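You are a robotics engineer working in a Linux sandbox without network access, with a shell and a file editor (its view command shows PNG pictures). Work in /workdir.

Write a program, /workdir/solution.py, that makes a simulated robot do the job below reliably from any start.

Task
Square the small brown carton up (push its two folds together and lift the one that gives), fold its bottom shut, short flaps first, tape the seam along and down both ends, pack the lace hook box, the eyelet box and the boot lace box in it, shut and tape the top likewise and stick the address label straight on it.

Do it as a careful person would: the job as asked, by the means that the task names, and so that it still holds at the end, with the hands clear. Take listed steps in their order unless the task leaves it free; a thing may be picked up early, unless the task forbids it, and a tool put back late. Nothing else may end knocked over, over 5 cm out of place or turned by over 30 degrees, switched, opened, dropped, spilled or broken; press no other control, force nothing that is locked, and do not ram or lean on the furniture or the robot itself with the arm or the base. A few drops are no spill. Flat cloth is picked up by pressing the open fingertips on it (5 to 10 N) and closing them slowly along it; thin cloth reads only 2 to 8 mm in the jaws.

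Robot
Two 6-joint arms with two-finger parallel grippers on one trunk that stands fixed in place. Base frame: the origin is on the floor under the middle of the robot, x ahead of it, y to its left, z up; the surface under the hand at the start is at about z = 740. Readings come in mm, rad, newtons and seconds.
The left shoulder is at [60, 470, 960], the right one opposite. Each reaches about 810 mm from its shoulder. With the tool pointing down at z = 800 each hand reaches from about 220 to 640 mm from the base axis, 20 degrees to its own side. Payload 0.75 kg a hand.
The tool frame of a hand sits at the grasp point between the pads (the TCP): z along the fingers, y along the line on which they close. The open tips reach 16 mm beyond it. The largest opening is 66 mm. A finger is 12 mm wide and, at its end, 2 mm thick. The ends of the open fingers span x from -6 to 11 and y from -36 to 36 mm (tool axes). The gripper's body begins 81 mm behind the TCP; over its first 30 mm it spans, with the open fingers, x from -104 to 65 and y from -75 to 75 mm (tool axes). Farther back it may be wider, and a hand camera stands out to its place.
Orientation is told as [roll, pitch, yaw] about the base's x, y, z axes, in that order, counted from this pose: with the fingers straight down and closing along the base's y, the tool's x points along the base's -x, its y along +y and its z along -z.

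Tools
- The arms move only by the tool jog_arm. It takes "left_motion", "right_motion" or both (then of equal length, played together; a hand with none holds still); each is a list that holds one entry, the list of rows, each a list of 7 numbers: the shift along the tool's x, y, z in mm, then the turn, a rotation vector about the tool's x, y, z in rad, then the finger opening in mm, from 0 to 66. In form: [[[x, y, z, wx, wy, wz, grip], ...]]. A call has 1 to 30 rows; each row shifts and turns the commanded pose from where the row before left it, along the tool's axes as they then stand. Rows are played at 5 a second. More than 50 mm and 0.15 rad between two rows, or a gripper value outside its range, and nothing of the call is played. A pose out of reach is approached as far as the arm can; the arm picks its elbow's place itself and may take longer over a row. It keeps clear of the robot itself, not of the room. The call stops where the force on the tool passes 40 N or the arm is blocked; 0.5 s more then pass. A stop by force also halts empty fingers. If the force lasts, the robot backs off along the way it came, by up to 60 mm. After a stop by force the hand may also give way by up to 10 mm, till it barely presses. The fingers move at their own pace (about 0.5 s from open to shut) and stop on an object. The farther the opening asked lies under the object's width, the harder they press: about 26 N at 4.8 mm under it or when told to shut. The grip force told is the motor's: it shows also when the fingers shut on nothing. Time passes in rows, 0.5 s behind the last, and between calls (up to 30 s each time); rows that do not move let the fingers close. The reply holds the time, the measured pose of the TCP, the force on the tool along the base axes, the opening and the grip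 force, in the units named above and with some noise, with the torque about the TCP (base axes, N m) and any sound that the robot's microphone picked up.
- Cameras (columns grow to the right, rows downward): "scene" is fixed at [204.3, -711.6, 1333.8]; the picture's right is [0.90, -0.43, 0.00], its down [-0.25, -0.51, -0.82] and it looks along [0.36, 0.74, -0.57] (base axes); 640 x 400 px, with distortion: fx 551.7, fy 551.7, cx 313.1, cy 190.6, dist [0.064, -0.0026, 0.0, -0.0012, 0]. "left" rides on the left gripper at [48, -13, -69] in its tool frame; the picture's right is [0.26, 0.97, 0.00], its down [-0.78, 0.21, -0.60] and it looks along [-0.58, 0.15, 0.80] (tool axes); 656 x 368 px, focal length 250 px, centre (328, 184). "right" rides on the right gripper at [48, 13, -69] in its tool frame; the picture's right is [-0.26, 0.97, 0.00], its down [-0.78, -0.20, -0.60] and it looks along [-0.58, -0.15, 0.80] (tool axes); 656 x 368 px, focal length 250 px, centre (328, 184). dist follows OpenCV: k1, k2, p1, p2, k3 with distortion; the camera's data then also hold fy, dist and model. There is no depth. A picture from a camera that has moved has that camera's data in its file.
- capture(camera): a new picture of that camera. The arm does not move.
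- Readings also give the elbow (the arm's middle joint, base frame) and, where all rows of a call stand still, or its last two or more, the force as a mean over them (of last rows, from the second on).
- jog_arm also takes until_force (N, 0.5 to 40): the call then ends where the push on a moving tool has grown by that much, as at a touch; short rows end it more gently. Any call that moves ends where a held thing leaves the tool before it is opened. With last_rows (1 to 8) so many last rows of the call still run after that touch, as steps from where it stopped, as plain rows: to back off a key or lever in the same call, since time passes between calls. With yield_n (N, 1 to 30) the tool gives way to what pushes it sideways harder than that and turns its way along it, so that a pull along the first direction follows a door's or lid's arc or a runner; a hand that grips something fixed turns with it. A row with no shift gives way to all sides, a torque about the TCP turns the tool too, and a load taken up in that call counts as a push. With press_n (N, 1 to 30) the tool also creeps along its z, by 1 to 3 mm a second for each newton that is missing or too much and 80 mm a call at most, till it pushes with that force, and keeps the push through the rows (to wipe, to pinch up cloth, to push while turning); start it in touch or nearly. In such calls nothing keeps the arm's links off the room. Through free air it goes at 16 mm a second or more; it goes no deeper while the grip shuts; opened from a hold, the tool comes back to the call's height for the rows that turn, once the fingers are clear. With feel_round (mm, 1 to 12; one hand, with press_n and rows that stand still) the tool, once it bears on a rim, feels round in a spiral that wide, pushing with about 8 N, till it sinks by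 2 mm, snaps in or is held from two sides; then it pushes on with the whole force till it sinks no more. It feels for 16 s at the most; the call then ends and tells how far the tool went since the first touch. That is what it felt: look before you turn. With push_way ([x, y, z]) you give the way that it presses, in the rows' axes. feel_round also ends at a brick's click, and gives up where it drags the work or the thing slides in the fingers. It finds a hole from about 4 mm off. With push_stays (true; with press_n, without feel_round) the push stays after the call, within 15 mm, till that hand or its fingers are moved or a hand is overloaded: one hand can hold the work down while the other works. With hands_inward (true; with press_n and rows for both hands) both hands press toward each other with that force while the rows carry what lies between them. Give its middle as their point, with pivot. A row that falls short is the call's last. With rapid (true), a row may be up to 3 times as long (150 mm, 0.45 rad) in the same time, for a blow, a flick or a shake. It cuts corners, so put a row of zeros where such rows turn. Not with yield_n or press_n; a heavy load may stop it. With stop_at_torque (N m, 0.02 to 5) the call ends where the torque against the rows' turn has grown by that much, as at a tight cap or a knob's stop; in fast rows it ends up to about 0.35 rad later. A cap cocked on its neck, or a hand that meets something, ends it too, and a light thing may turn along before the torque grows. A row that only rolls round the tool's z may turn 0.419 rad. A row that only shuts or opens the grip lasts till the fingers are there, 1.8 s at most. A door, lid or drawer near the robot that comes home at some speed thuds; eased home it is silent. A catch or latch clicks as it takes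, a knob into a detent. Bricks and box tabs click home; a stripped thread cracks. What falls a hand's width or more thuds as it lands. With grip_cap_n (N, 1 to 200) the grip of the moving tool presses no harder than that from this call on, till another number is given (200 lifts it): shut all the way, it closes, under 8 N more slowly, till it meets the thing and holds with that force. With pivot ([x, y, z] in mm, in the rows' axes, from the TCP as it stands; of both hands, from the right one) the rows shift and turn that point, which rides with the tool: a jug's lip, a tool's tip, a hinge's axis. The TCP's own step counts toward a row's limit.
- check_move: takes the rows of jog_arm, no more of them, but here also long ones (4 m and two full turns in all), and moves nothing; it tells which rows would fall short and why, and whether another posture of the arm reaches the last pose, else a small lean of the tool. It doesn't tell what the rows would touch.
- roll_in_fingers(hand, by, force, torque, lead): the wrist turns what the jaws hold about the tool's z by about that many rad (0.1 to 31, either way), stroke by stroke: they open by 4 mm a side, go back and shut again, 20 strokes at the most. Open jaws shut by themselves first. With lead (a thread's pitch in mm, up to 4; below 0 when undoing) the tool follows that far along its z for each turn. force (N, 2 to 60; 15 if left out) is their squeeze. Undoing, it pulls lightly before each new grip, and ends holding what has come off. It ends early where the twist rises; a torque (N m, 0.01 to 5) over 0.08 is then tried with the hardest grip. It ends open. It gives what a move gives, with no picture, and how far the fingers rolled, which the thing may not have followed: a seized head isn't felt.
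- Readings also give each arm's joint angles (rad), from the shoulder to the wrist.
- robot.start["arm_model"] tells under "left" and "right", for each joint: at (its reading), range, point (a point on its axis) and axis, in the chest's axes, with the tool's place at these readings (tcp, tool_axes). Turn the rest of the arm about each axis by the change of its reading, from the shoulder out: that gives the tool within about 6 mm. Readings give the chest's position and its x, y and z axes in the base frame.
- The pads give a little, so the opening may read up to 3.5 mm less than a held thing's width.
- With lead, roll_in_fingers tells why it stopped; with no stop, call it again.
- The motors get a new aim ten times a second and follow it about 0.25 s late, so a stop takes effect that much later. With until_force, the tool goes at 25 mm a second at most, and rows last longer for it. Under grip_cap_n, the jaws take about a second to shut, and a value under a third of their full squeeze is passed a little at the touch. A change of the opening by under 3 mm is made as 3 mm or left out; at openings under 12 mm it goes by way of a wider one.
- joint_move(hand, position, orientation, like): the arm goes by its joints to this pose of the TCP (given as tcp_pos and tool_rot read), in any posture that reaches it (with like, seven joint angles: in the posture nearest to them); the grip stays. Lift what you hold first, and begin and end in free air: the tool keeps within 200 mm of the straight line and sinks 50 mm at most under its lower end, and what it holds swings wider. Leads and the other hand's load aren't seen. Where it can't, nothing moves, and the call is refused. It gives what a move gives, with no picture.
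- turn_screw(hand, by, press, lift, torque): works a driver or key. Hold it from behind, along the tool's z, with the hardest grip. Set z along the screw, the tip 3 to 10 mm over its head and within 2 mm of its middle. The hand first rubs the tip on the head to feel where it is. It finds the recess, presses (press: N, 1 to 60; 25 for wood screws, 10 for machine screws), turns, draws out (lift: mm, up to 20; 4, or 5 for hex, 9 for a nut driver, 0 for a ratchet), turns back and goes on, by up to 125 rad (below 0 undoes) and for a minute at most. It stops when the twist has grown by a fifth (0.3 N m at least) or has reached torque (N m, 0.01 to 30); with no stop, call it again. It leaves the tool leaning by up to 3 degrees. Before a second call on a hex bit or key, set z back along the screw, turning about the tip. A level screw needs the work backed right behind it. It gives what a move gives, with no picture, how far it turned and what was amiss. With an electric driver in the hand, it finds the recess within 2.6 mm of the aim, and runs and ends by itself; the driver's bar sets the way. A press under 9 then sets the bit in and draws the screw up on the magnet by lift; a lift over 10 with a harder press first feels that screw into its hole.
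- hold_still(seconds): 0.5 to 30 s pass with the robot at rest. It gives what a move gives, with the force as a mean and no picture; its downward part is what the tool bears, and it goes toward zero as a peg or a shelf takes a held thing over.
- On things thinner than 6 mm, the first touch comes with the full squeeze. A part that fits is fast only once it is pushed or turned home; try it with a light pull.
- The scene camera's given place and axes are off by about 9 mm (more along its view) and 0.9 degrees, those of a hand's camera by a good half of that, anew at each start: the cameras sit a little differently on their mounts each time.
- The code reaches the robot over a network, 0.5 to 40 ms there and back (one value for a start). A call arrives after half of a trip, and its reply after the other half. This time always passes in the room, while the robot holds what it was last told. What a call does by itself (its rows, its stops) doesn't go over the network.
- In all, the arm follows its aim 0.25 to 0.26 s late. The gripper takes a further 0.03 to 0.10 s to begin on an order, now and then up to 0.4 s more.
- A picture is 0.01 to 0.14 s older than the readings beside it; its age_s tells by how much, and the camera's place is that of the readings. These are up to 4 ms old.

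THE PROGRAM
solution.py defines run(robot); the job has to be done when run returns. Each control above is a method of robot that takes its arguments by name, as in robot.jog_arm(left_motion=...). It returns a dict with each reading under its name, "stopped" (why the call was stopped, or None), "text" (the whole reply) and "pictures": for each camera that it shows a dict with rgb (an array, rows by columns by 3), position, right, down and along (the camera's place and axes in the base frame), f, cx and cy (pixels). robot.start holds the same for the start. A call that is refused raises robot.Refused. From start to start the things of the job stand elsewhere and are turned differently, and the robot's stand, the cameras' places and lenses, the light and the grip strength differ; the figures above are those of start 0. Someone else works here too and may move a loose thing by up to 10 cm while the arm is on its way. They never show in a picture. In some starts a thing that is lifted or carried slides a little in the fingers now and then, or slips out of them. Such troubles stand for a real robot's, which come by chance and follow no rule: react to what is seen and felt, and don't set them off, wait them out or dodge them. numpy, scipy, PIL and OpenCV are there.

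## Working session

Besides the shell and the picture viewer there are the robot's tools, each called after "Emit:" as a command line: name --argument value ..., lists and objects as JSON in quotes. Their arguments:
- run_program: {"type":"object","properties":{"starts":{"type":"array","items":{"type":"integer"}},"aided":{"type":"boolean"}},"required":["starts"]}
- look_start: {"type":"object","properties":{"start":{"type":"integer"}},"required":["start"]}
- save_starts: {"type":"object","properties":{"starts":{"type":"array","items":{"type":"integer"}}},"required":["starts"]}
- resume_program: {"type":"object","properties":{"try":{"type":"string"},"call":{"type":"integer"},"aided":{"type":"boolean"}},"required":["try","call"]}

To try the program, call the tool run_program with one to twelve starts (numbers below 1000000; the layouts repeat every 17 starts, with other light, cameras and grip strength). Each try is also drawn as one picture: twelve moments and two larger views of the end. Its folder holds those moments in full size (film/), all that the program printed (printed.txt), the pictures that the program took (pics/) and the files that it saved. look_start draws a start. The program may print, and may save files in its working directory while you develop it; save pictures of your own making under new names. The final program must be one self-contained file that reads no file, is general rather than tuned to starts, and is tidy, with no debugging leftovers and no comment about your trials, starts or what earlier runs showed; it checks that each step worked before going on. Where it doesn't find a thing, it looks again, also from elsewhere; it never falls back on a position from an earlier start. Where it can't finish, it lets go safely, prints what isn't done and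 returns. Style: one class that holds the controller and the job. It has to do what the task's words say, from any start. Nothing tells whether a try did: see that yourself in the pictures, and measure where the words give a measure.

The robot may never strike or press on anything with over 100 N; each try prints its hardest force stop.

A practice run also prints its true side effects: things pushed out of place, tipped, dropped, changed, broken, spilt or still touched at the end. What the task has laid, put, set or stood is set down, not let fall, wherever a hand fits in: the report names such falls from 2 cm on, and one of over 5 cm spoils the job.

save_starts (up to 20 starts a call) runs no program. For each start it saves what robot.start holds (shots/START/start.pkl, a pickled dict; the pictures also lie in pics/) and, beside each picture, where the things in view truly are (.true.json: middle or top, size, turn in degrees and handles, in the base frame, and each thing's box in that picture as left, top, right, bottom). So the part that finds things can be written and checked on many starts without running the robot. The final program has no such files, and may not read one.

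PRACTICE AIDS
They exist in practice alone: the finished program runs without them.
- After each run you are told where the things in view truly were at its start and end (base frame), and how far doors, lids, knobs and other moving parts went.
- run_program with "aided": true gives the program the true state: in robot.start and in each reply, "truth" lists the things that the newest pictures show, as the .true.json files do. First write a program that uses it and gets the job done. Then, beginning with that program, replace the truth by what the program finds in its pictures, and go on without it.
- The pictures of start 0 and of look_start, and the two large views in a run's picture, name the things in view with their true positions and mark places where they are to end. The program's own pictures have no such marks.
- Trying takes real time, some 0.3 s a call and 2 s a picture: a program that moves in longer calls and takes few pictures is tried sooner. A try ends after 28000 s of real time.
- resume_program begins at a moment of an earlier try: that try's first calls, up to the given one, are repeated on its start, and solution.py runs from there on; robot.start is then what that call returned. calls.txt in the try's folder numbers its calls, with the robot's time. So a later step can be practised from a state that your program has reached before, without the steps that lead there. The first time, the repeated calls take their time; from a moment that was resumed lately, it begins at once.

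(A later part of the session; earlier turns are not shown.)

```bash
cd /workdir; cat src/70_pack.py src/80_job.py src/90_run.py dev/harness.py dev/j3.py dev/lg.sh dev/st.sh
```

```text
    # -------------------------------------------------------------------------------------------------- packing

    def grasp_of(self, name, heading, dip, beyond, depth):
        """The tool's pose in a box's own axes, for a grasp across its width and this far beyond its middle."""
        return level(heading) * beyond + Z * (GOODS[name][1][2] - depth), pointing(heading, dip)

    def picking_way(self, name, *grasp):
        pose = absolute(self.place_of(name), self.grasp_of(name, *grasp))
        return [shifted(pose, 15 * Z - 80 * pose[1][:, 2]), shifted(pose, 25 * Z), pose]

    def pick(self, hand, name, grasps):
        """Lift one of the goods with the best of these grasps."""
        _, over, grasp = self.reach_for(hand, name, partial(self.picking_way, name), grasps, 66)
        self.move(**{hand: over})
        self.settle(hand)
        self.move(8, **{hand: grasp})
        self.settle(hand)
        if not -6 < self.fingers(hand, 0) - GOODS[name][1][1] < 3:
            raise RuntimeError(f'the fingers missed the {name}')
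        self.take_up(hand, name, relative(self.place_of(name), grasp))
        self.nudge(hand, 70 * Z, 15)

    def packing_grasps(self, name):
        return [(heading, *STOWAGE[name].grasp, -4) for heading in (0, 180)]

    def within_reach(self, name, enough):
        options = ((None, self.picking_way(name, *grasp)) for grasp in self.packing_grasps(name))
        return self.choose('right', options, (name, *SIDE), 66, enough).room >= enough

    def passing_place(self, name):
        """A free place on the board or the table that both hands reach, and the left hand's grasps that fit it."""
        grasps = [(heading, dip, 0, 2) for dip in (70, 55) for heading in (0, 180)]
        middle, axes = self.place_of('board')
        spots = [(*(middle + axes[:, 1] * off)[:2], bearing(axes[:, 0]), TABLE + BOARD[2]) for off in (-85, 85)]
        spots += sorted(product(range(260, 560, 20), range(-100, 120, 20), (0, -30, 30, -60, 60), [TABLE]),
                        key=lambda spot: abs(spot[1] + 20) + abs(spot[2]) / 2 + abs(spot[0] - 300) / 8)
        for enough, at in product((18, 8), np.array(spots, float)):
            with self.supposing(name, at):
                below = ['board'] if at[3] > TABLE else []
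                if self.leeway(self.things[name].shape(at), name, *below) > enough and self.within_reach(name, enough / 2 + 4):
                    fit = [grasp for grasp in grasps if self.choose(
                        'left', [(None, self.picking_way(name, *grasp))], (name, *SIDE), 66).room > enough / 2]
                    if fit:
                        return at, fit
        raise RuntimeError(f'there is no place to pass the {name} on')

    def lay_down(self, hand, at):
        """Set the box in the hand down at this place and let go of it."""
        rest = absolute((np.r_[at[:2], at[3]], yawed(at[2])), self.arm[hand].grasp)
        self.prepare(hand, [(None, [shifted(rest, 70 * Z), shifted(rest, 20 * Z)])])
        self.set_down(hand, rest)
        self.put_down(hand).at = at
        self.fingers(hand, 66)
        self.nudge(hand, 90 * Z)

    def pass_on(self, name):
        """With the left hand, put one of the goods down where the right hand can take it."""
        at, grasps = self.passing_place(name)
        self.pick('left', name, grasps)
        self.lay_down('left', at)
        self.park('left')

    def pack(self, name):
        """Set one of the goods in the carton; it leans outward on the way, so that the hand clears the flaps."""
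        carton, stow, (_, width, height) = self.things['carton'], STOWAGE[name], GOODS[name][1]
        self.inspect('carton', 'right', dip=65)
        if not self.within_reach(name, 6):
            self.pass_on(name)
        self.pick('right', name, self.packing_grasps(name))
        grasp = self.arm['right'].grasp
        ahead = bearing(grasp[1][:, 2])

        def pose(side, share, z, lean=0):
            axes = turn(lean * level(carton.at[2] + 90)) @ yawed(carton.at[2] + 90 * side - ahead)
            middle = np.r_[self.by_carton(stow.along * share, stow.across * side * (share + 1) / 2)[:2], z + height / 2]
            return absolute((middle - axes[:, 2] * height / 2, axes), grasp)

        def way(side):
            floor = carton.rim - stow.depth
            return [pose(side, 0.3, carton.rim + FLAP + 25), pose(side, 0.3, carton.rim + 25),
                    pose(side, 1, max(floor + 14, carton.rim - 35), stow.lean), pose(side, 1, floor + 3, stow.lean)]

        over, mouth, inside, rest = way(self.prepare('right', ((side, way(side)) for side in (1, -1)), ['carton', 'table']))
        self.settle('right')
        self.move(15, right=mouth)
        self.move(10, right=inside)
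        self.settle('right')
        self.move(5, right=rest)
        thing = self.put_down('right')
        thing.at = np.r_[self.by_carton(stow.along, stow.across)[:2], carton.at[2] + 90, carton.rim - stow.depth]
        self.fingers('right', width + 10)
        for station in (inside, mouth, over):
            self.move(12, right=station)
        if not self.recognise(name, [self.peek('right', self.by_carton(0, 0, -60), carton.at[2], 85, 300)], thing.at):
            raise RuntimeError(f'the {name} is not in the carton')
        del self.things[name]

    # ------------------------------------------------------------------------------------------------ labelling

    @staticmethod
    def label_grasp(heading, dip, roll):
        """The tool's pose in the label's axes: aslant on the end that overhangs the feeder, jaws above each other."""
        return tip_at(np.array([11 - LABEL[0] / 2, -22 * np.sign(heading), 0]), pointing(heading, dip, roll))

    def label_way(self, *grasp):
        place, pose = self.place_of('label'), self.label_grasp(*grasp)
        back = -40 * level(grasp[0])
        return [absolute(place, shifted(pose, off)) for off in (back + 60 * Z, back, 0, [-15, 0, 15], [-50, 0, 60])]

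    def on_top(self, end, pose, along=0, up=0):
        """A pose that is told in the axes of a label in the middle of the carton's top, pointing to this end."""
        axes = yawed(self.things['carton'].at[2] + end)
        return absolute((self.by_carton(0, 0, CARD + up) + axes @ [along, -6, 0], axes), pose)

    def dabbing(self, end, along, across, up, heading, dip):
        return self.on_top(end, tip_at(np.array([along, across, up]), pointing(heading, dip), FINGERTIP + 5 * X))

    def stick_label(self):
        """Draw the label off its feeder, lay it on the top, and have the other hand press it before letting go."""
        plans = []
        for hand, end in (('left', 180), ('right', 0)):
            for grasp in LABEL_GRASPS:
                laying = [self.on_top(end, self.label_grasp(*grasp), *at) for at in ((16, 110), (0, 9))]
                room = min(self.choose(hand, [(None, self.label_way(*grasp))], ('label', *SIDE), 30).room,
                           self.choose(hand, [(None, laying)], ('carton', *SIDE), 10).room)
                plans.append((min(room, 12), -len(plans), hand, end, grasp))
        _, _, hand, end, grasp = max(plans)
        helper, held = other(hand), self.label_grasp(*grasp)
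        _, before, at, loose, clear = self.reach_for(hand, 'label', self.label_way, [grasp], 30)
        self.move(**{hand: before})
        self.settle(hand)
        self.move(8, **{hand: at})
        self.settle(hand)
        self.fingers(hand, 0)
        self.move(5, **{hand: loose})
        self.move(8, **{hand: clear})
        self.nudge(hand, 90 * Z, 15)
        hanging = (dots([brick((-50, -38, -80), (57, 38, 0))]) - held[0]) @ held[1]
        self.arm[hand].spheres = np.c_[hanging, np.full(len(hanging), 3)]
        self.prepare(hand, [(None, [self.on_top(end, held, 16, 115)])])
        self.arm[hand].spheres = np.zeros((0, 4))
        self.settle(hand)
        for along, up in ((16, 75), (16, 60), (8, 40), (2, 20), (0, 9)):
            self.move(5, **{hand: self.on_top(end, held, along, up)})
        stance = self.face_label(helper, end, [(12, 16)])
        self.dab(helper, end, 12, 16, stance)
        self.fingers(hand, 10)
        self.nudge(hand, -42 * unit(self.aim(hand)[1][:, 2] * [1, 1, 0]), 3)
        self.nudge(helper, 15 * Z, 5)
        for side in SIDE:
            self.withdraw(side)
            self.park(side)
        spots = list(product((20, 0, -20), (-16, 6, 28)))
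        stance = self.face_label('right', end, spots)
        for along, across in spots:
            self.move(8, right=self.dabbing(end, along, across, 14, *stance))
            self.dab('right', end, along, across, stance)
        self.nudge('right', 15 * Z, 5)
        self.withdraw('right')
        self.check_label()

    def check_label(self):
        """See that the label lies straight on the carton's top."""
        carton = self.things['carton']
        views = self.inspect('carton', 'right', dip=70, distance=300)
        middle = self.by_carton(0, 0, CARD)
        if not self.recognise('label', views, (*middle[:2], carton.at[2], middle[2])):
            raise RuntimeError('the label is not on the carton')
        if abs(wrap(self.things['label'].at[2] - carton.at[2], 180)) > 10:
            print('The label sticks askew.')

    def face_label(self, hand, end, spots):
        """Bring the open fingers over the label; gives the heading and dip in which they reach these spots on it."""
        stances = product((end + 90, end + 70) if hand == 'right' else (-90, -110, -125), (60, 50, 40, 35))
        ways = ((stance, [self.dabbing(end, *spots[0], 60, *stance)] + [self.dabbing(end, *at, 0, *stance) for at in spots])
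                for stance in stances)
        return self.prepare(hand, ways, ['carton'], 56)

    def dab(self, hand, end, along, across, stance):
        self.move(8, **{hand: self.dabbing(end, along, across, 3, *stance)})
        self.move(4, 3, **{hand: (*self.dabbing(end, along, across, 0, *stance), -14 * Z)})

    # -------------------------------------------------------------------------------------------------- the job

    def steps(self):
        return [('finding the things', self.survey),
                ('squaring the carton up', self.square_up),
                ('standing the carton on its top flaps', self.stand_up),
                ('folding the short bottom flaps', self.start_short_flaps),
                ('creasing the short bottom flaps', self.crease_short_flaps),
                ('placing the carton for taping', partial(self.shift_carton, BOTTOM_SPOT)),
                ('shutting and taping the bottom', self.shut_and_tape),
                ('turning the carton over', self.turn_over),
                ('placing the carton for packing', partial(self.shift_carton, TOP_SPOT)),
                *((f'packing the {name}', partial(self.pack, name)) for name in GOODS),
                ('folding the short top flaps', self.crease_short_flaps),
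                ('shutting and taping the top', self.shut_and_tape),
                ('sticking the label on', self.stick_label)]

    def let_go(self, hand):
        """Put back what the hand holds, or else open it where it is, and take it out of the way."""
        arm = self.arm[hand]
        if arm.held and self.width(hand) < 12:
            self.put_down(hand)
        if not arm.held and self.width(hand) > 1:
            self.fingers(hand, min(66, self.width(hand) + 12))
        with suppress(RuntimeError):
            self.withdraw(hand)
        if arm.held:
            name, thing = arm.held
            self.return_gun() if name == 'tape gun' else self.lay_down(hand, thing.at)
        self.park(hand)

    def recover(self):
        """After a step has failed: free both hands, and see how the carton now stands."""
        for hand in ('right', 'left') * 2:
            with suppress(RuntimeError, self.robot.Refused):
                self.let_go(hand)
        if 'carton' in self.things:
            with suppress(RuntimeError, self.robot.Refused):
                self.inspect('carton', 'right', 'left')

    def attempt(self, title, step):
        for _ in range(4):
            try:
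                step()
                return True
            except (RuntimeError, self.robot.Refused) as trouble:
                print(f'Trouble in {title}: {trouble}.')
                self.recover()
        return False

    def work(self):
        steps = self.steps()
        while steps and self.attempt(*steps[0]):
            steps.pop(0)
        print('Not done: ' + '; '.join(title for title, _ in steps) + '.' if steps else 'The carton is packed and labelled.')


def run(robot):
    CartonPacker(robot).work()


# ======================================================================== dev harness
import sys, pickle, time, traceback, marshal, types, glob, os, json
np.set_printoptions(precision=1, suppress=True, linewidth=220)
class Spy:
    def __init__(y, robot, s): y.r = robot; y.s = s
    def __getattr__(y, k): return getattr(y.r, k)
    def capture(y, camera):
        y.got = r = y.r.capture(camera=camera); y.s.n += 1; y.s.take(r); return r
class Dev(CartonPacker):
    def __init__(s, robot):
        s.n = 0; s.T = {}; s.shots = []; s.trace = []; s.out = open('log.txt', 'w', buffering=1); s.t0 = time.time()
        super().__init__(Spy(robot, s)); s.take(robot.start)
    def log(s, *a): print(f"[{s.n} {s.reply['time']:.0f}s]", *a, file=s.out)
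    def take(s, r):
        s.fresh = {t['name'].replace('small brown carton ', ''): t for t in r.get('truth', [])}; s.T.update(s.fresh)
    def call(s, control, **k):
        s.n += 1
        r = super().call(control, **k); s.take(r)
        ex = [x for x in r['text'].split('\n') if not x.startswith(('left_', 'right_', 'chest', 'time', 'right joints', 'left joints', 'stops so far', 'Stops so far'))]
        if ex and control != 'capture': s.log('  !!', control, [x[:200] for x in ex], np.array(r['left_force']), np.array(r['right_force']))
        return r
    def snap(s, camera):
        v = super().snap(camera); r = s.reply; v.index = len(s.shots)
        s.shots.append(dict(n=s.n, cam=camera, reply={k: x for k, x in r.items() if k not in ('pictures', 'truth')}, T=dict(s.T), fresh=list(s.fresh),
            nominal=s.nominal, pic={k: x for k, x in s.robot.got['pictures'][camera].items() if k != 'rgb'}, mount=dict(s.mount), off={h: s.arm[h].offset for h in SIDE},
            things={k: t.at.copy() for k, t in s.things.items()}, stage=getattr(s, 'stage', '')))
        return v
    def name_of(s, thing): return next((k for k, t in s.things.items() if t is thing), str(thing.colours))
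    def measure(s, views, thing, guess):
        at, sup = super().measure(views, thing, guess)
        s.log('  measure', s.name_of(thing), [v.index for v in views], 'from', np.array(guess), 'to', at, f'sup {sup:.2f} sh {s.share(views, thing.colours, thing.shape(at)):.2f}', s.true_of(thing)); return at, sup
    def true_of(s, thing):
        k = {'card': 'small brown carton', 'blue': 'lace hook box', 'yellow': 'eyelet box', 'green': 'boot lace box', 'white': 'address label', 'red': 'red tape gun'}[thing.colours[0]]
        if s.name_of(thing) == 'board': k = 'goods board'
        t = s.T.get(k)
        if not t: return ''
        if k == 'small brown carton' and 'left wall' in s.T:
            W = s.T['left wall']['now']; fl = {k.replace(' flap', '').replace(' bottom', 'B').replace(' top', 'T'): round(v['now']) for k, v in s.T.items() if 'flap' in k and abs(v['now']) > 2}
            c = np.array(t['centre'], float)
            if c[2] > 770:
                sg = 1 if c[2] > 830 else -1; u = level(t['yaw']); v = np.cross(Z, u) * sg; c = c + v * 1.75 + blend(u, v, W) * 70
            return f"TRUE {c} {t['yaw']} tilt {t['tilt']} W {W} {fl}"
        return f"TRUE {t['centre']} {t['yaw']} tilt {t['tilt']}"
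    def align(s, views, colours, shape, guess, *a):
        at, sup = super().align(views, colours, shape, guess, *a)
        if len(guess) < 3: s.log('  align', [v.index for v in views], at, f'sup {sup:.2f}', s.T.get('red tape gun', {}).get('centre'))
        return at, sup
    def calibrate(s, views):
        sup = super().calibrate(views); s.log('calibrate', f'{sup:.2f}', s.things['carton'].at, s.true_of(s.things['carton']), {h: np.degrees(a.offset) for h, a in s.arm.items()}, s.mount); return sup
    def choose(s, hand, options, *a, **k):
        t = time.time(); seen = []; b = super().choose(hand, ((seen.append(o) or o) for o in options), *a, **k)
        if sys._getframe(1).f_code.co_name == 'prepare' and b.room < 5: s.log('  WHY', [why(s, hand, p, *a[:2]) for c, p in seen[:8]])
        if sys._getframe(1).f_code.co_name == 'prepare' and (b.room < 5 or getattr(b, 'choice', 0) is not None): s.log('  choose', hand, getattr(b, 'choice', None), f'room {b.room:.0f}', np.degrees(getattr(b, 'start', 0)).round(), f'{time.time() - t:.1f}s')
        return b
    def follow(s, paths, pushes=None):
        try:
            super().follow(paths, pushes)
            if getattr(s, 'watch', 0) and s.arm['right'].held and s.arm['right'].push.any(): s.snap('scene')
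        finally:
            for h in paths:
                a = s.arm[h]; s.trace.append(dict(h=h, n=s.n, who=sys._getframe(1).f_code.co_name, cmd=inverse(h, [a.command], np.sign(a.goal[4]))[0], q=s.read_joints(h), sense=a.sense, push=a.push, held=bool(a.loads), F=s.reply[h + '_force'], adrift=a.adrift, rows=len(paths[h]), last=np.diff(np.array(paths[h])[-3:], axis=0)))
            f = sys._getframe(1)
            while f.f_code.co_name in ('play', 'move', 'nudge', 'follow', 'roll', 'fold_both', 'dab', 'bear_on_wall'): f = f.f_back
            if f.f_code.co_name not in ('sweep', 'withdraw'):
                out = ''
                for h in SIDE:
                    a = s.arm[h]
                    if h in paths or a.push.any():
                        p, R = s.pose(h); out += f" {h[0].upper()} tip{(p + R @ a.tip).round(1)} m{s.miss(h)} F{np.array(s.reply[h + '_force']).round()}" + (f" w{s.width(h)} g{s.reply[h + '_grasp_force']}" if abs(s.width(h) - a.grip) > 0.5 else '')
                if s.arm['right'].held and s.arm['right'].held[0] == 'tape gun' and 'red tape gun' in s.fresh and type(s) is Dev and 'carton' in s.things: out += s.roller()
                c = s.things.get('carton'); tr = s.true_of(c) if c else ''
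                s.log(f'   .{f.f_code.co_name}:{f.f_lineno}', out.replace('[ ', '[').replace('  ', ' ').replace('. ', ' ').replace('.]', ']'), tr if tr != getattr(s, 'tr', '') else ''); s.tr = tr
    def wait(s, seconds):
        r = super().wait(seconds)
        if seconds > 1: s.log('   .wait', r['left_width'], r['right_width'], r['right_grasp_force'], s.true_of(s.things['carton']))
        return r
    def roller(s):
        g = s.T['red tape gun']; c = np.array(g['centre'], float); d = np.array(g['handles'][0]) - c; G0 = s.pose('right')[1] @ s.arm['right'].grasp[1].T
        def f(w):
            G = turn(w) @ G0; y = np.radians(g['yaw'])
            return np.r_[(G @ [-93.4, -17.5, 0] - d) / .5, (np.degrees(np.arccos(np.clip(G[2, 2], -1, 1))) - g['tilt']) / .3, (G[1, 0] * np.cos(y) - G[0, 0] * np.sin(y)) / (.005 * np.hypot(G[0, 0], G[1, 0]) + 1e-3)]
        w = least_squares(f, np.zeros(3)).x; G = turn(w) @ G0; t = s.T['small brown carton']; u = level(t['yaw']); v = np.cross(Z, u) * (1 if t['centre'][2] > 830 else -1)
        m = np.array(t['centre'], float) + v * 1.75 + blend(u, v, s.T['left wall']['now']) * 70 + Z * 53.5; far = u * np.sign(u @ level(s.things['carton'].at[2])); B = np.c_[far, np.cross(Z, far), Z]
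        return f" ROLLER{(c + G @ GUN_ROLLER - m) @ B} turned{w @ G0} axle{np.degrees(G[:, 2] @ B)[[0, 2]]}"
    def err(s, h, tag=''):
        s.log('  ', tag, h, 'at', s.pose(h)[0], 'miss', s.miss(h), 'F', np.array(s.reply[h + '_force']), 'w', s.width(h))
    def save(s, name):
        import copy
        d = {k: v for k, v in s.__dict__.items() if k not in ('robot', 'reply', 'trace', 'shots', 'out', 't0')}
        d['things'] = {k: (t.colours, t.at, {a: b for a, b in vars(t).items() if a not in ('colours', 'at', 'shape', 'bulk')}, pack_fn(t.shape), pack_fn(t.bulk)) for k, t in s.things.items()}
        d['arm'] = {h: Record(**{**vars(a), 'held': a.held and (a.held[0], Record(**{**vars(a.held[1]), 'shape': pack_fn(a.held[1].shape), 'bulk': pack_fn(a.held[1].bulk)}))}) for h, a in s.arm.items()}
        pickle.dump(d, open(name + '.pkl', 'wb')); s.log('SAVED', name, 'call', s.n)
    def load(s, path):
        d = pickle.load(open(path, 'rb')); T = dict(s.T)
        d['things'] = {k: Record(colours=c, at=at, shape=unpack_fn(a), bulk=unpack_fn(b), **rest) for k, (c, at, rest, a, b) in d['things'].items()}
        for a in d['arm'].values():
            if a.held: a.held[1].shape, a.held[1].bulk = unpack_fn(a.held[1].shape), unpack_fn(a.held[1].bulk)
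        s.__dict__.update(d); s.T.update(T)
    def dump(s): pickle.dump(s.shots, open('shots.pkl', 'wb')); pickle.dump(s.trace, open('trace.pkl', 'wb'))
def pack_fn(f):
    if f is None: return None
    return f.__closure__[0].cell_contents if f.__closure__ else f.__name__
def unpack_fn(x): return None if x is None else globals()[x] if isinstance(x, str) else resting(x)
def run(robot):
    s = Dev(robot)
    try: job(s)
    except Exception: s.log('EXC', traceback.format_exc()[-1500:]); print('EXC', traceback.format_exc()[-120:])
    finally: s.log('END real', round(time.time() - s.t0)); s.dump()
def why(s,hand,poses,ignore=(),opening=None):
    way=poses[:1]+[p for a,b in zip(poses,poses[1:]) for p in between(a,b)]; ob=s.obstacles(ignore); out=[]
    names=['table','base','mast','leaflet','wall']['table' in ignore:]+[n for n,t in s.things.items() if n not in ignore for _ in (t.bulk or t.shape)(t.at)]
    for bend in (1,-1):
        q=inverse(hand,way,bend)
        if not np.isfinite(q).all(): return 'far@%d/%d'%(np.isnan(q).any(1).argmax(),len(q))
        P,r=s.spheres(hand,q,s.arm[hand].grip if opening is None else opening); T={}
        for k,n in enumerate(names):
            g=gaps(P[:,2:],[b[k:k+1] for b in ob.boxes])-r[2:]; T[f'{n}#{k}/s{g.min(0).argmin()+2}']=g.min(1)
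        for h,(p,pr) in ob.arms.items():
            if h!=hand: T['arm']=(np.linalg.norm(P[:,:,None]-p[:,None],axis=3)-r[:,None]-pr).min((1,2))
        d=np.linalg.norm(P[:,10:,None]-P[:,None,:7],axis=3)-r[10:,None]-r[:7]; T[f'self/s{d.min((0,2)).argmin()+10}']=d.min((1,2))
        m=np.minimum(q-JOINT_LOW,JOINT_HIGH-q); T[f'joint{m.min(0).argmin()}']=300*m.min(1)-8; st=np.linalg.norm(P[:,9]-shoulder(hand),axis=1); T['near']=st-125; T['far']=2*(602-st); T['straight']=200*np.abs(q[:,4])-25
        k=min(T,key=lambda k:T[k].min()); out.append((T[k].min(),f'{k}@{T[k].argmin()}/{len(q)}'))
    return max(out)[1]
STOP = os.environ.get('X', None) or open('/workdir/tmp/stop').read().strip()
NAMES = 'survey square stand short crease1 shift1 tape1 turn shift2 pack0 pack1 pack2 crease2 tape2 label'.split()
def steps(s): return [(n, f) for n, (_, f) in zip(NAMES, s.steps())]
def key(r): return '%.1f_%.0f_%.0f' % (r['time'], r['left_tcp_pos'][0] * 10, r['right_tcp_pos'][1] * 10)
def job(s):
    S = steps(s); names = [n for n, _ in S]; first = 0
    if s.robot.start['time'] > 1:
        f = min(glob.glob('/workdir/tmp/ck/*.pkl'), key=lambda f: np.abs(np.array(os.path.basename(f).split('_')[:3], float) - np.array(key(s.robot.start).split('_'), float)) @ [1, 1, 1] - os.path.getmtime(f) * 1e-7)
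        s.load(f); first = names.index(f[:-4].split('_')[-1]) + 1; s.log('LOADED', f)
    for name, fn in S[first:]:
        def step():
            s.stage = name; s.log('=====', name)
            try: fn()
            except (RuntimeError, s.robot.Refused) as e:
                s.log('TROUBLE', name, e, '@' + '>'.join(f.name for f in traceback.extract_tb(e.__traceback__)[1:6] if f.name not in ('follow', 'play'))); s.dump(); raise
        if not s.attempt(name, step): s.log('GAVE UP', name); break
        s.wait(0.5); s.save('/workdir/tmp/ck/' + key(s.reply) + '_' + name); s.dump()
        if name == STOP: break
#!/bin/bash
# condensed log of a run: lg.sh RUN [from-pattern] [to-pattern]
f=$(ls -d /workdir/runs/$1*|head -1)/log.txt
awk -v a="${2:-.}" -v b="${3:-ZZZ}" '$0~a{p=1} p{print} p&&$0~b{exit}' $f | grep -v -E "\.settle|SAVED|LOADED|^ |^$" | sed -E 's/ +/ /g; s/\[ /[/g; s/\. / /g; s/\.\]/]/g; s/ \]/]/g; s/tilt 0 //; s/ 0\.0s$//; s/ [0-9]+s\]/]/; s/'"'"'//g' | cut -c1-${W:-230}
#!/bin/bash
# status of runs: st.sh RUN...
cd /workdir/runs; for r in "$@"; do for d in ${r}_start*; do echo "== $d: $(grep -h SAVED $d/log.txt | sed -E 's/.*_([a-z0-9]+) call ([0-9]+)/\1:\2/' | tr '\n' ' ') $(grep -h 'END' $d/log.txt)"; grep -hE "TROUBLE|GAVE|EXC|stopped|left the|thud|Error" $d/log.txt | sed -E 's/\(the readings are[^)]*\)//; s/; the commanded pose is now the measured one//' | cut -c1-${W:-190} | head -${N:-8}; done; done
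```

```bash
cd /workdir; N=20 dev/st.sh 085; W=210 dev/lg.sh 085_start1 '===== short' 'SAVED.*crease1' | head -90
```

```text
== 085_start1: survey:101 square:143 stand:171 short:224 crease1:271 shift1:301 tape1:396 turn:424 shift2:448 pack0:498 pack1:541 pack2:628 crease2:669  [997 1790s] END real 2604
[187 398s] TROUBLE short a short flap still stands @start_short_flaps
[236 496s]   !! jog_arm ['stopped in row 1 (right hand): the held thing left the tool'] [-0.8 -1.3 -2.7] [-4.4 -5.2  0.3]
[555 1026s] TROUBLE pack2 the fingers missed the boot lace box @pack>pass_on>pick
[655 1197s]   !! jog_arm ['stopped in row 4 (right hand): the held thing left the tool'] [ 0.8 -0.4  1.2] [2.8 2.3 0.3]
[682 1260s] TROUBLE tape2 a long flap catches on a short one @shut_and_tape>shut_long_flaps
[793 1452s] TROUBLE tape2 the tape does not cover the seam and both ends @shut_and_tape
[890 1610s] TROUBLE tape2 the tape does not cover the seam and both ends @shut_and_tape
[961 1721s] TROUBLE tape2 the tape did not stick @shut_and_tape>start_tape
[997 1790s] GAVE UP tape2
== 085_start11: survey:99  [258 517s] END real 753
[123 253s] TROUBLE square there is no room for the right hand @square_up>prepare
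[162 328s]   !! jog_arm ['stopped in row 4 (right hand): the force on the tool passed its limit at 49 N '] [ 14.7 -10.   -6.4] [-4.4 -0.7  5.1]
[162 328s] TROUBLE square the move was stopped (stopped in row 4 (right hand): the force on the tool passed its limit at 49 N ) @square_up>open_carton>move
[198 398s]   !! jog_arm ['stopped in row 4 (right hand): the force on the tool passed its limit at 48 N '] [ 13.3 -10.4  -7.5] [-5.1 -1.7  5.5]
[198 398s] TROUBLE square the move was stopped (stopped in row 4 (right hand): the force on the tool passed its limit at 48 N ) @square_up>open_carton>move
[234 467s]   !! jog_arm ['stopped in row 4 (right hand): the force on the tool passed its limit at 51 N '] [ 13.4 -10.6  -7. ] [-7.4 -4.6 13.8]
[234 467s] TROUBLE square the move was stopped (stopped in row 4 (right hand): the force on the tool passed its limit at 51 N ) @square_up>open_carton>move
[258 517s] GAVE UP square
== 085_start12: survey:97  [289 583s] END real 863
[127 270s]   !! jog_arm ['stopped in row 1 (right hand): the force on the tool passed its limit at 42 N '] [ 3.  -4.8 -0.6] [0.2 0.3 5.6]
[127 270s] TROUBLE square the move was stopped (stopped in row 1 (right hand): the force on the tool passed its limit at 42 N ) @square_up>open_carton>settle
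[155 322s]   !! jog_arm ['stopped in row 1 (right hand): the force on the tool passed its limit at 42 N '] [ 3.9 -8.1 -1. ] [-0.5 -0.4  4.9]
[155 322s] TROUBLE square the move was stopped (stopped in row 1 (right hand): the force on the tool passed its limit at 42 N ) @square_up>open_carton>settle
[181 372s]   !! jog_arm ['stopped in row 6 (right hand): the force on the tool passed its limit at 51 N '] [  6.6 -13.9  -8.8] [-5.7  1.9  4.5]
[181 372s] TROUBLE square the move was stopped (stopped in row 6 (right hand): the force on the tool passed its limit at 51 N ) @square_up>open_carton>move
[244 510s] TROUBLE square there is no room for the left hand @square_up>reach_for>prepare
[289 583s] GAVE UP square
== 085_start8: survey:117 square:188 stand:211 short:229 crease1:272 shift1:299  [663 1294s] END real 2174
[125 256s]   !! jog_arm ['stopped in row 4 (right hand): the force on the tool passed its limit at 49 N '] [ 8.3 -9.8 -7.6] [ 0.8 -2.1  8. ]
[125 256s] TROUBLE square the move was stopped (stopped in row 4 (right hand): the force on the tool passed its limit at 49 N ) @square_up>open_carton>move
[239 514s]   !! jog_arm ['stopped in row 1 (right hand): the held thing left the tool'] [3.6 1.1 3.5] [-5.3 -7.2 -2. ]
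[258 568s]   !! jog_arm ['stopped in row 2 (right hand): the held thing left the tool'] [-1.5  0.9 -3.4] [-0.4  0.3  1.3]
[367 771s] TROUBLE tape1 the tape tore on the way @shut_and_tape>finish_tape
[446 910s] TROUBLE tape1 the tape did not stick @shut_and_tape>start_tape
[556 1110s] TROUBLE tape1 the tape does not cover the seam and both ends @shut_and_tape
[631 1240s]   !! joint_move ['stopped (right hand): the held thing left the tool'] [ 3.7 -8.5  3. ] [ 1.1 -3.5 -9.4]
[640 1250s]   !! jog_arm ['stopped in row 3 (right hand): the force on the tool passed its limit at 40 N '] [-2.3  4.4 -1.3] [-2.8  1.   1.3]
[640 1250s] TROUBLE tape1 the move was stopped (stopped in row 3 (right hand): the force on the tool passed its limit at 40 N ) @shut_and_tape>return_gun>move
[663 1294s] GAVE UP tape1
[171] ===== short
[171] choose right 180 room 83 [-5 -3 121 55 80 62]
[172] choose left 0 room 84 [51 18 91 56 35 -73]
[174] .face_flaps:1234 L tip[343.5 -63.7 960.7] m[1 -0.3 1.2] F[-8 12 0] R tip[355.1 -301.2 958.9] m[-0.6 -0.7 -0.3] F[3 -2 5] 
[177] .start_short_flaps:1247 L tip[352.3 -127.1 924.2] m[6.2 1.9 13.3] F[-3 15 9] R tip[354.8 -234.8 918.7] m[2.9 -0.8 7.8] F[0 -10 20] w40.7 g1.0 TRUE [357.6 -181.3 861] -83.0 tilt 90 W 86.7 {leftB: 76, front
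[178] .wait 40.3 40.3 0.1 TRUE [354.5 -181.7 861] -83.0 tilt 90 W 87.2 {leftB: 84, backB: -5, rightB: 89}
[179] .start_short_flaps:1249 L tip[342.9 -107.2 947.8] m[-1.9 0.1 -2.9] F[11 -17 -2] R tip[353.2 -257.4 948.8] m[0.1 -1.7 -1.9] F[1 1 -6] TRUE [353.5 -181 861] -82.0 tilt 90 W 86.7 {leftB: 45, backB: -5, right
[187] measure carton [40, 41] from [349 -181.5 93.2 84.7 -1.9 50 -3.8 50] to [350 -180 97.3 87.6 -4.5 39.8 0.8 21.8] sup 0.88 sh 0.98 TRUE [353.5 -181 861] -82.0 tilt 90 W 86.7 {leftB: 45, backB: -5, rightB: 48
[187] TROUBLE short a short flap still stands @start_short_flaps
[188] .fingers:469 R tip[381.9 -471.9 1098.5] m[0.8 -1.9 -1.2] F[-8 0 -5] 
[191] .fingers:469 L tip[378.9 467.8 1097.8] m[-2.2 -2.2 -1.9] F[7 -1 2] 
[194] .fingers:469 R tip[379.7 -472.4 1099.5] m[-1.4 -2.4 -0.1] F[5 -2 4] 
[197] .fingers:469 L tip[383.1 472.7 1099.5] m[2 2.7 -0.2] F[4 -1 -0] 
[206] measure carton [42, 43, 44] from [350 -180 97.3 87.6 -4.5 39.8 0.8 21.8] to [349.2 -181.6 98 87.8 -4 53.7 -2.2 50.1] sup 0.85 sh 0.98 TRUE [353.5 -181 861] -82.0 tilt 90 W 86.7 {leftB: 45, backB: -5, righ
[206] ===== short
[206] choose right 180 room 81 [-4 1 116 54 84 61]
[207] choose left 0 room 61 [54 16 95 53 28 -67]
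[209] .face_flaps:1234 L tip[332.3 -65 957.4] m[-0.3 -0.7 -2.1] F[-7 10 2] R tip[362.6 -299.2 960.6] m[-3.1 -0.4 1.1] F[2 -1 5] 
[213] .start_short_flaps:1247 L tip[341.4 -128.7 919.5] m[-0.4 0.8 8.6] F[-5 11 4] R tip[360.5 -234 916.3] m[4 -0.4 5.4] F[-1 -3 11] TRUE [354.5 -181.7 861] -83.0 tilt 90 W 87.2 {leftB: 82, backB: -5, rightB: 8
[214] .wait 40.0 40.3 0.1 TRUE [354.5 -181.7 861] -83.0 tilt 90 W 87.2 {leftB: 84, backB: -5, rightB: 88}
[215] .start_short_flaps:1249 L tip[337.5 -107 949.2] m[-1.3 0.9 -1.4] F[11 -17 -2] R tip[361.4 -256.4 952.7] m[1.9 -1.2 2.1] F[-1 2 -8] TRUE [354.5 -181 861] -82.0 tilt 90 W 86.7 {leftB: 48, backB: -5, rightB:
[223] measure carton [45, 46] from [349.2 -181.6 98 87.8 -4 50 -2.2 50] to [351 -180.9 97.9 87.6 -4.4 50 0.3 49.4] sup 0.88 sh 0.98 TRUE [354.5 -181 861] -82.0 tilt 90 W 86.7 {leftB: 48, backB: -5, rightB: 50}
[224] ===== crease1
[224] choose right 1 room 47 [57 32 53 5 100 -130]
[227] .crease_short_flap:1268 R tip[309.4 -42.8 954.3] m[-2.4 1.4 -6.2] F[10 17 5] 
[231] .crease_short_flap:1272 R tip[317.1 -76 967.3] m[0.7 1.4 3.8] F[11 17 4] 
[232] .crease_short_flap:1272 R tip[320.4 -89.8 960.8] m[2 1.9 4.3] F[10 16 3] 
[233] .crease_short_flap:1272 R tip[320.2 -98.6 947.4] m[0.6 1.5 4.9] F[10 15 2] TRUE [354.5 -181 861] -82.0 tilt 90 W 86.7 {leftB: 50, backB: -5, rightB: 50}
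[234] .crease_short_flap:1272 R tip[321.7 -104.4 929.1] m[1.7 -1.7 4.6] F[3 5 7] TRUE [356.5 -190 861] -82.0 tilt 90 W 86.7 {leftB: 69, backB: -5, rightB: 50}
[235] .crease_short_flap:1272 R tip[322.5 -101.8 882.2] m[2.5 1.8 5.7] F[2 4 9] TRUE [355.5 -189.5 861] -83.0 tilt 90 W 87.3 {leftB: 120, backB: -5, rightB: 50}
[236] !! jog_arm [stopped in row 1 (right hand): the held thing left the tool; the commanded pose is now the measured one] [-0.8 -1.3 -2.7] [-4.4 -5.2 0.3]
[236] .fingers:469 R tip[322.5 -102.8 880.5] m[0 0 0] F[-4 -5 0] w19.8 g1.6 TRUE [361.9 -193.7 861] -80.0 tilt 90 W 89.0 {leftB: 149, backB: -5, rightB: 50}
[237] .wait 40.0 19.6 2.6 TRUE [361.9 -193.7 861] -80.0 tilt 90 W 89.0 {leftB: 148, backB: -5, rightB: 50}
[238] .fingers:469 R tip[323.5 -102.3 882] m[1 0.5 1.5] F[4 2 -4] TRUE [361.9 -192.7 861] -80.0 tilt 90 W 89.0 {leftB: 124, backB: -5, rightB: 50}
[239] .crease_short_flap:1276 R tip[323.2 -101.3 927.6] m[0.7 1.5 7.1] F[-1 -2 -7] TRUE [360.1 -186.2 861] -81.0 tilt 90 W 88.8 {leftB: 84, backB: -5, rightB: 50}
[240] .crease_short_flap:1277 R tip[325 -103.6 1021.8] m[2.5 -0.8 11.3] F[-2 -3 -6] 
[246] measure carton [47, 48] from [351 -180.9 97.9 87.6 -4.4 90 0.3 49.4] to [356.7 -186.4 98.9 89.8 -4.4 90 -1.8 64.7] sup 0.86 sh 0.99 TRUE [360.1 -186.2 861] -81.0 tilt 90 W 88.8 {leftB: 84, backB: -5, righ
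[246] choose right 1 room 36 [24 -0 100 2 87 -165]
[249] .crease_short_flap:1268 R tip[358.1 -326.7 959.4] m[-0.6 1 -1.1] F[2 2 6] 
[253] .crease_short_flap:1272 R tip[354.4 -294.5 964.1] m[1 0.2 0.6] F[-10 -7 -4] 
[254] .crease_short_flap:1272 R tip[352.2 -278.6 960.6] m[1 1.7 4.1] F[-6 -3 2] 
[255] .crease_short_flap:1272 R tip[350.3 -271 945.5] m[0.4 0.9 3] F[2 1 6] TRUE [360.1 -186.2 861] -81.0 tilt 90 W 88.8 {leftB: 84, backB: -5, rightB: 52}
[256] .crease_short_flap:1272 R tip[350 -267.4 927.5] m[0.5 2.1 3] F[3 1 6] TRUE [359.2 -177.5 861] -82.0 tilt 90 W 88.8 {leftB: 84, backB: -5, rightB: 69}
[257] .crease_short_flap:1272 R tip[351.2 -264.7 879.6] m[1.8 3.8 3.1] F[2 1 8] TRUE [359.3 -178.4 861] -82.0 tilt 90 W 88.0 {leftB: 84, backB: -5, rightB: 122}
[258] .fingers:469 R tip[350.7 -265.5 878.1] m[1.3 3 1.6] F[3 2 8] w19.6 g4.1 TRUE [357.4 -172.7 861] -82.0 tilt 90 W 87.8 {leftB: 84, backB: -5, rightB: 151}
[259] .wait 40.0 18.7 2.2 TRUE [357.4 -172.7 861] -82.0 tilt 90 W 87.8 {leftB: 84, backB: -5, rightB: 153}
[260] .fingers:469 R tip[349.5 -265.9 876.6] m[0.2 2.6 0.1] F[-1 -1 3] TRUE [357.4 -172.7 861] -82.0 tilt 90 W 87.8 {leftB: 84, backB: -5, rightB: 129}
[261] .crease_short_flap:1276 R tip[348.4 -265.7 918.1] m[-1 2.8 1.6] F[-2 -1 -8] TRUE [357.2 -180.4 861] -81.0 tilt 90 W 87.8 {leftB: 84, backB: -5, rightB: 93}
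[262] .crease_short_flap:1277 R tip[348.6 -266.5 1008.5] m[-0.7 2 2] F[-2 0 -7] 
[270] measure carton [49, 50, 51] from [356.7 -186.4 98.9 89.8 -4.4 90 -1.8 90] to [352.2 -181.6 99.3 89.6 -4.6 66.8 -2 90] sup 0.82 sh 0.98 TRUE [357.2 -180.4 861] -81.0 tilt 90 W 87.8 {leftB: 84, backB: -5, r
```

```bash
cd /workdir; W=200 dev/lg.sh 085_start1 '===== pack2' 'TROUBLE pack2' | cut -c1-200 | head -30; W=220 dev/lg.sh 085_start1 '===== crease2' 'TROUBLE tape2' | grep -v -E 'crease_short_flap:12(68|77)' | sed -E 's/ F\[[^]]*\]//g; s/TRUE \[[^]]*\]//; s/(left|right|front|back)B: [0-9]+,? ?//g' | cut -c1-200| head -60
```

```text
[541] ===== pack2
[545] measure carton [82, 83] from [363.4 -179.7 52.9 91.6 2.6 3 1.4 1.7] to [363.4 -179.6 52.9 91.6 2.4 2.9 1.2 1.5] sup 0.94 sh 0.88 TRUE [367.3 -181.8 792] 53.0 tilt 90 W 88.6 {leftB: 90, frontB: 9
[545] choose left (0, 70, 0, 2) room 10 [64 19 105 -23 47 73]
[547] measure boot lace box [84] from [334.8 100 -5.3 749] to [331 98.3 -4.7 749] sup 1.00 sh 0.93 TRUE [338.0, 99.0, 764.0] -95.0 tilt 0
[548] .pick:1529 L tip[334.7 96 784.1] m[0.7 -2 -0.9] F[-6 11 3] 
[551] .pick:1531 L tip[333.7 100.8 762.2] m[-0.3 2.8 2.2] F[0 -3 5] 
[555] .fingers:469 L tip[335.2 96.7 759.5] m[1.2 -1.3 -0.5] F[2 -4 4] 
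[555] TROUBLE pack2 the fingers missed the boot lace box @pack>pass_on>pick
[628] ===== crease2
[628] choose right 1 room 30 [46 47 40 7 94 -97]
[632] .crease_short_flap:1272 R tip[413.1 -85 894.6] m[1.2 -1.6 -1.4]  54.0 tilt 90 W 88.6 {rightT: 8}
[633] .crease_short_flap:1272 R tip[406.3 -95 893.4] m[3.1 0 4.4]  53.0 tilt 90 W 88.6 {rightT: 17}
[634] .crease_short_flap:1272 R tip[402.2 -100.8 884.3] m[4.2 1 9.3]  53.0 tilt 90 W 88.6 {rightT: 26}
[635] .crease_short_flap:1272 R tip[400.4 -102.4 864.7] m[3.8 1.4 7.7] w65.1 g0.0  53.0 tilt 90 W 88.6 {rightT: 39}
[636] .crease_short_flap:1272 R tip[397.4 -106.6 810.6] m[1.5 -2.1 1.6]  53.0 tilt 90 W 88.6 {rightT: 143}
[637] .fingers:469 R tip[397.5 -106.7 808.5] m[1.6 -2.1 -0.5] w22.0 g17.5  54.0 tilt 90 W 88.6 {rightT: 147}
[638] .wait 65.6 22.0 17.4  54.0 tilt 90 W 88.6 {rightT: 147}
[639] .fingers:469 R tip[396.4 -107.6 806.2] m[0.5 -3.1 -2.8]  54.0 tilt 90 W 88.6 {rightT: 128}
[640] .crease_short_flap:1276 R tip[398 -107.3 848.2] m[2 -2.8 -0.8]  54.0 tilt 90 W 88.6 {rightT: 89}
[645] measure carton [94, 95] from [363.9 -179.9 52.9 91.7 3 90 0.6 1.8] to [353.1 -191 53 92.8 1.7 90 1.7 4.3] sup 0.90 sh 0.85  54.0 tilt 90 W 88.6 {ri
[645] choose right 1 room 68 [38 -12 127 7 67 -108]
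[650] .crease_short_flap:1272 R tip[271.4 -263.9 895.5] m[-1 1 -0.5]  53.0 tilt 90 W 88.6 {leftT: 8, rightT: 89}
[651] .crease_short_flap:1272 R tip[280.9 -251 890.9] m[-0.3 2.3 1.9]  53.0 tilt 90 W 88.6 {leftT: 21, rightT: 89}
[652] .crease_short_flap:1272 R tip[287.4 -244.3 877.6] m[1.1 2.2 2.6]  53.0 tilt 90 W 88.6 {leftT: 32, rightT: 89}
[653] .crease_short_flap:1272 R tip[290.7 -240.7 860.9] m[2.9 3.8 3.9]  53.0 tilt 90 W 88.6 {leftT: 50, rightT: 89}
[654] .crease_short_flap:1272 R tip[291.1 -238.2 812.3] m[2.6 5.5 3.3]  53.0 tilt 90 W 88.6 {leftT: 137, rightT: 89}
[655] !! jog_arm [stopped in row 4 (right hand): the held thing left the tool; the commanded pose is now the measured one] [0.8 -0.4 1.2] [2.8 2.3 0.3]
[655] .fingers:469 R tip[289.1 -240 809.6] m[0 0 0]  53.0 tilt 90 W 88.6 {leftT: 151, rightT: 89}
[656] .wait 65.6 18.7 3.8  53.0 tilt 90 W 88.6 {leftT: 151, rightT: 89}
[657] .fingers:469 R tip[289 -239.2 810.9] m[-0.2 0.9 1.3]  53.0 tilt 90 W 88.6 {leftT: 125, rightT: 89}
[658] .crease_short_flap:1276 R tip[289.9 -238.6 852.7] m[0.8 1.4 3.1]  53.0 tilt 90 W 88.6 {leftT: 92, rightT: 89}
[668] measure carton [96, 97, 98] from [353.1 -191 53 92.8 1.7 90 1.7 90] to [363.5 -178.1 52.9 91.8 3.1 90 0.9 90] sup 0.87 sh 0.93  53.0 tilt 90 W 88.6 {leftT: 9
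[669] ===== tape2
[673] measure tape gun [99, 100] from [460.5 -482 12.1 769] to [465.5 -484.5 11.6 769] sup 0.83 sh 0.95  11.0 tilt 0
[673] choose right 0 room 8 [16 41 60 36 107 -125]
[675] choose left 0 room 34 [83 37 70 -53 45 76]
[677] .face_flaps:1234 L tip[270.7 -152.9 896.1] m[0.3 1.5 0.6] w50.6 g0.2 R tip[437.9 -224.3 885.4] m[-3.9 -2.2 -10.1] 
[681] .shut_long_flaps:1296 L tip[296.8 -183.2 892] m[-8.9 -2.1 5.3] R tip[416.3 -199.3 896.9] m[9.6 -3.7 9.7]  53.0 tilt 90 W 88.6 {leftT: 92
[682] .shut_long_flaps:1298 L tip[269.6 -156.3 894.5] m[-2.7 -0.4 1] w50.6 g0.0 R tip[441.9 -220 900.5] m[2.1 0.6 7.1]  53.0 tilt 90 W 88.6 {
[682] TROUBLE tape2 a long flap catches on a short one @shut_and_tape>shut_long_flaps
```

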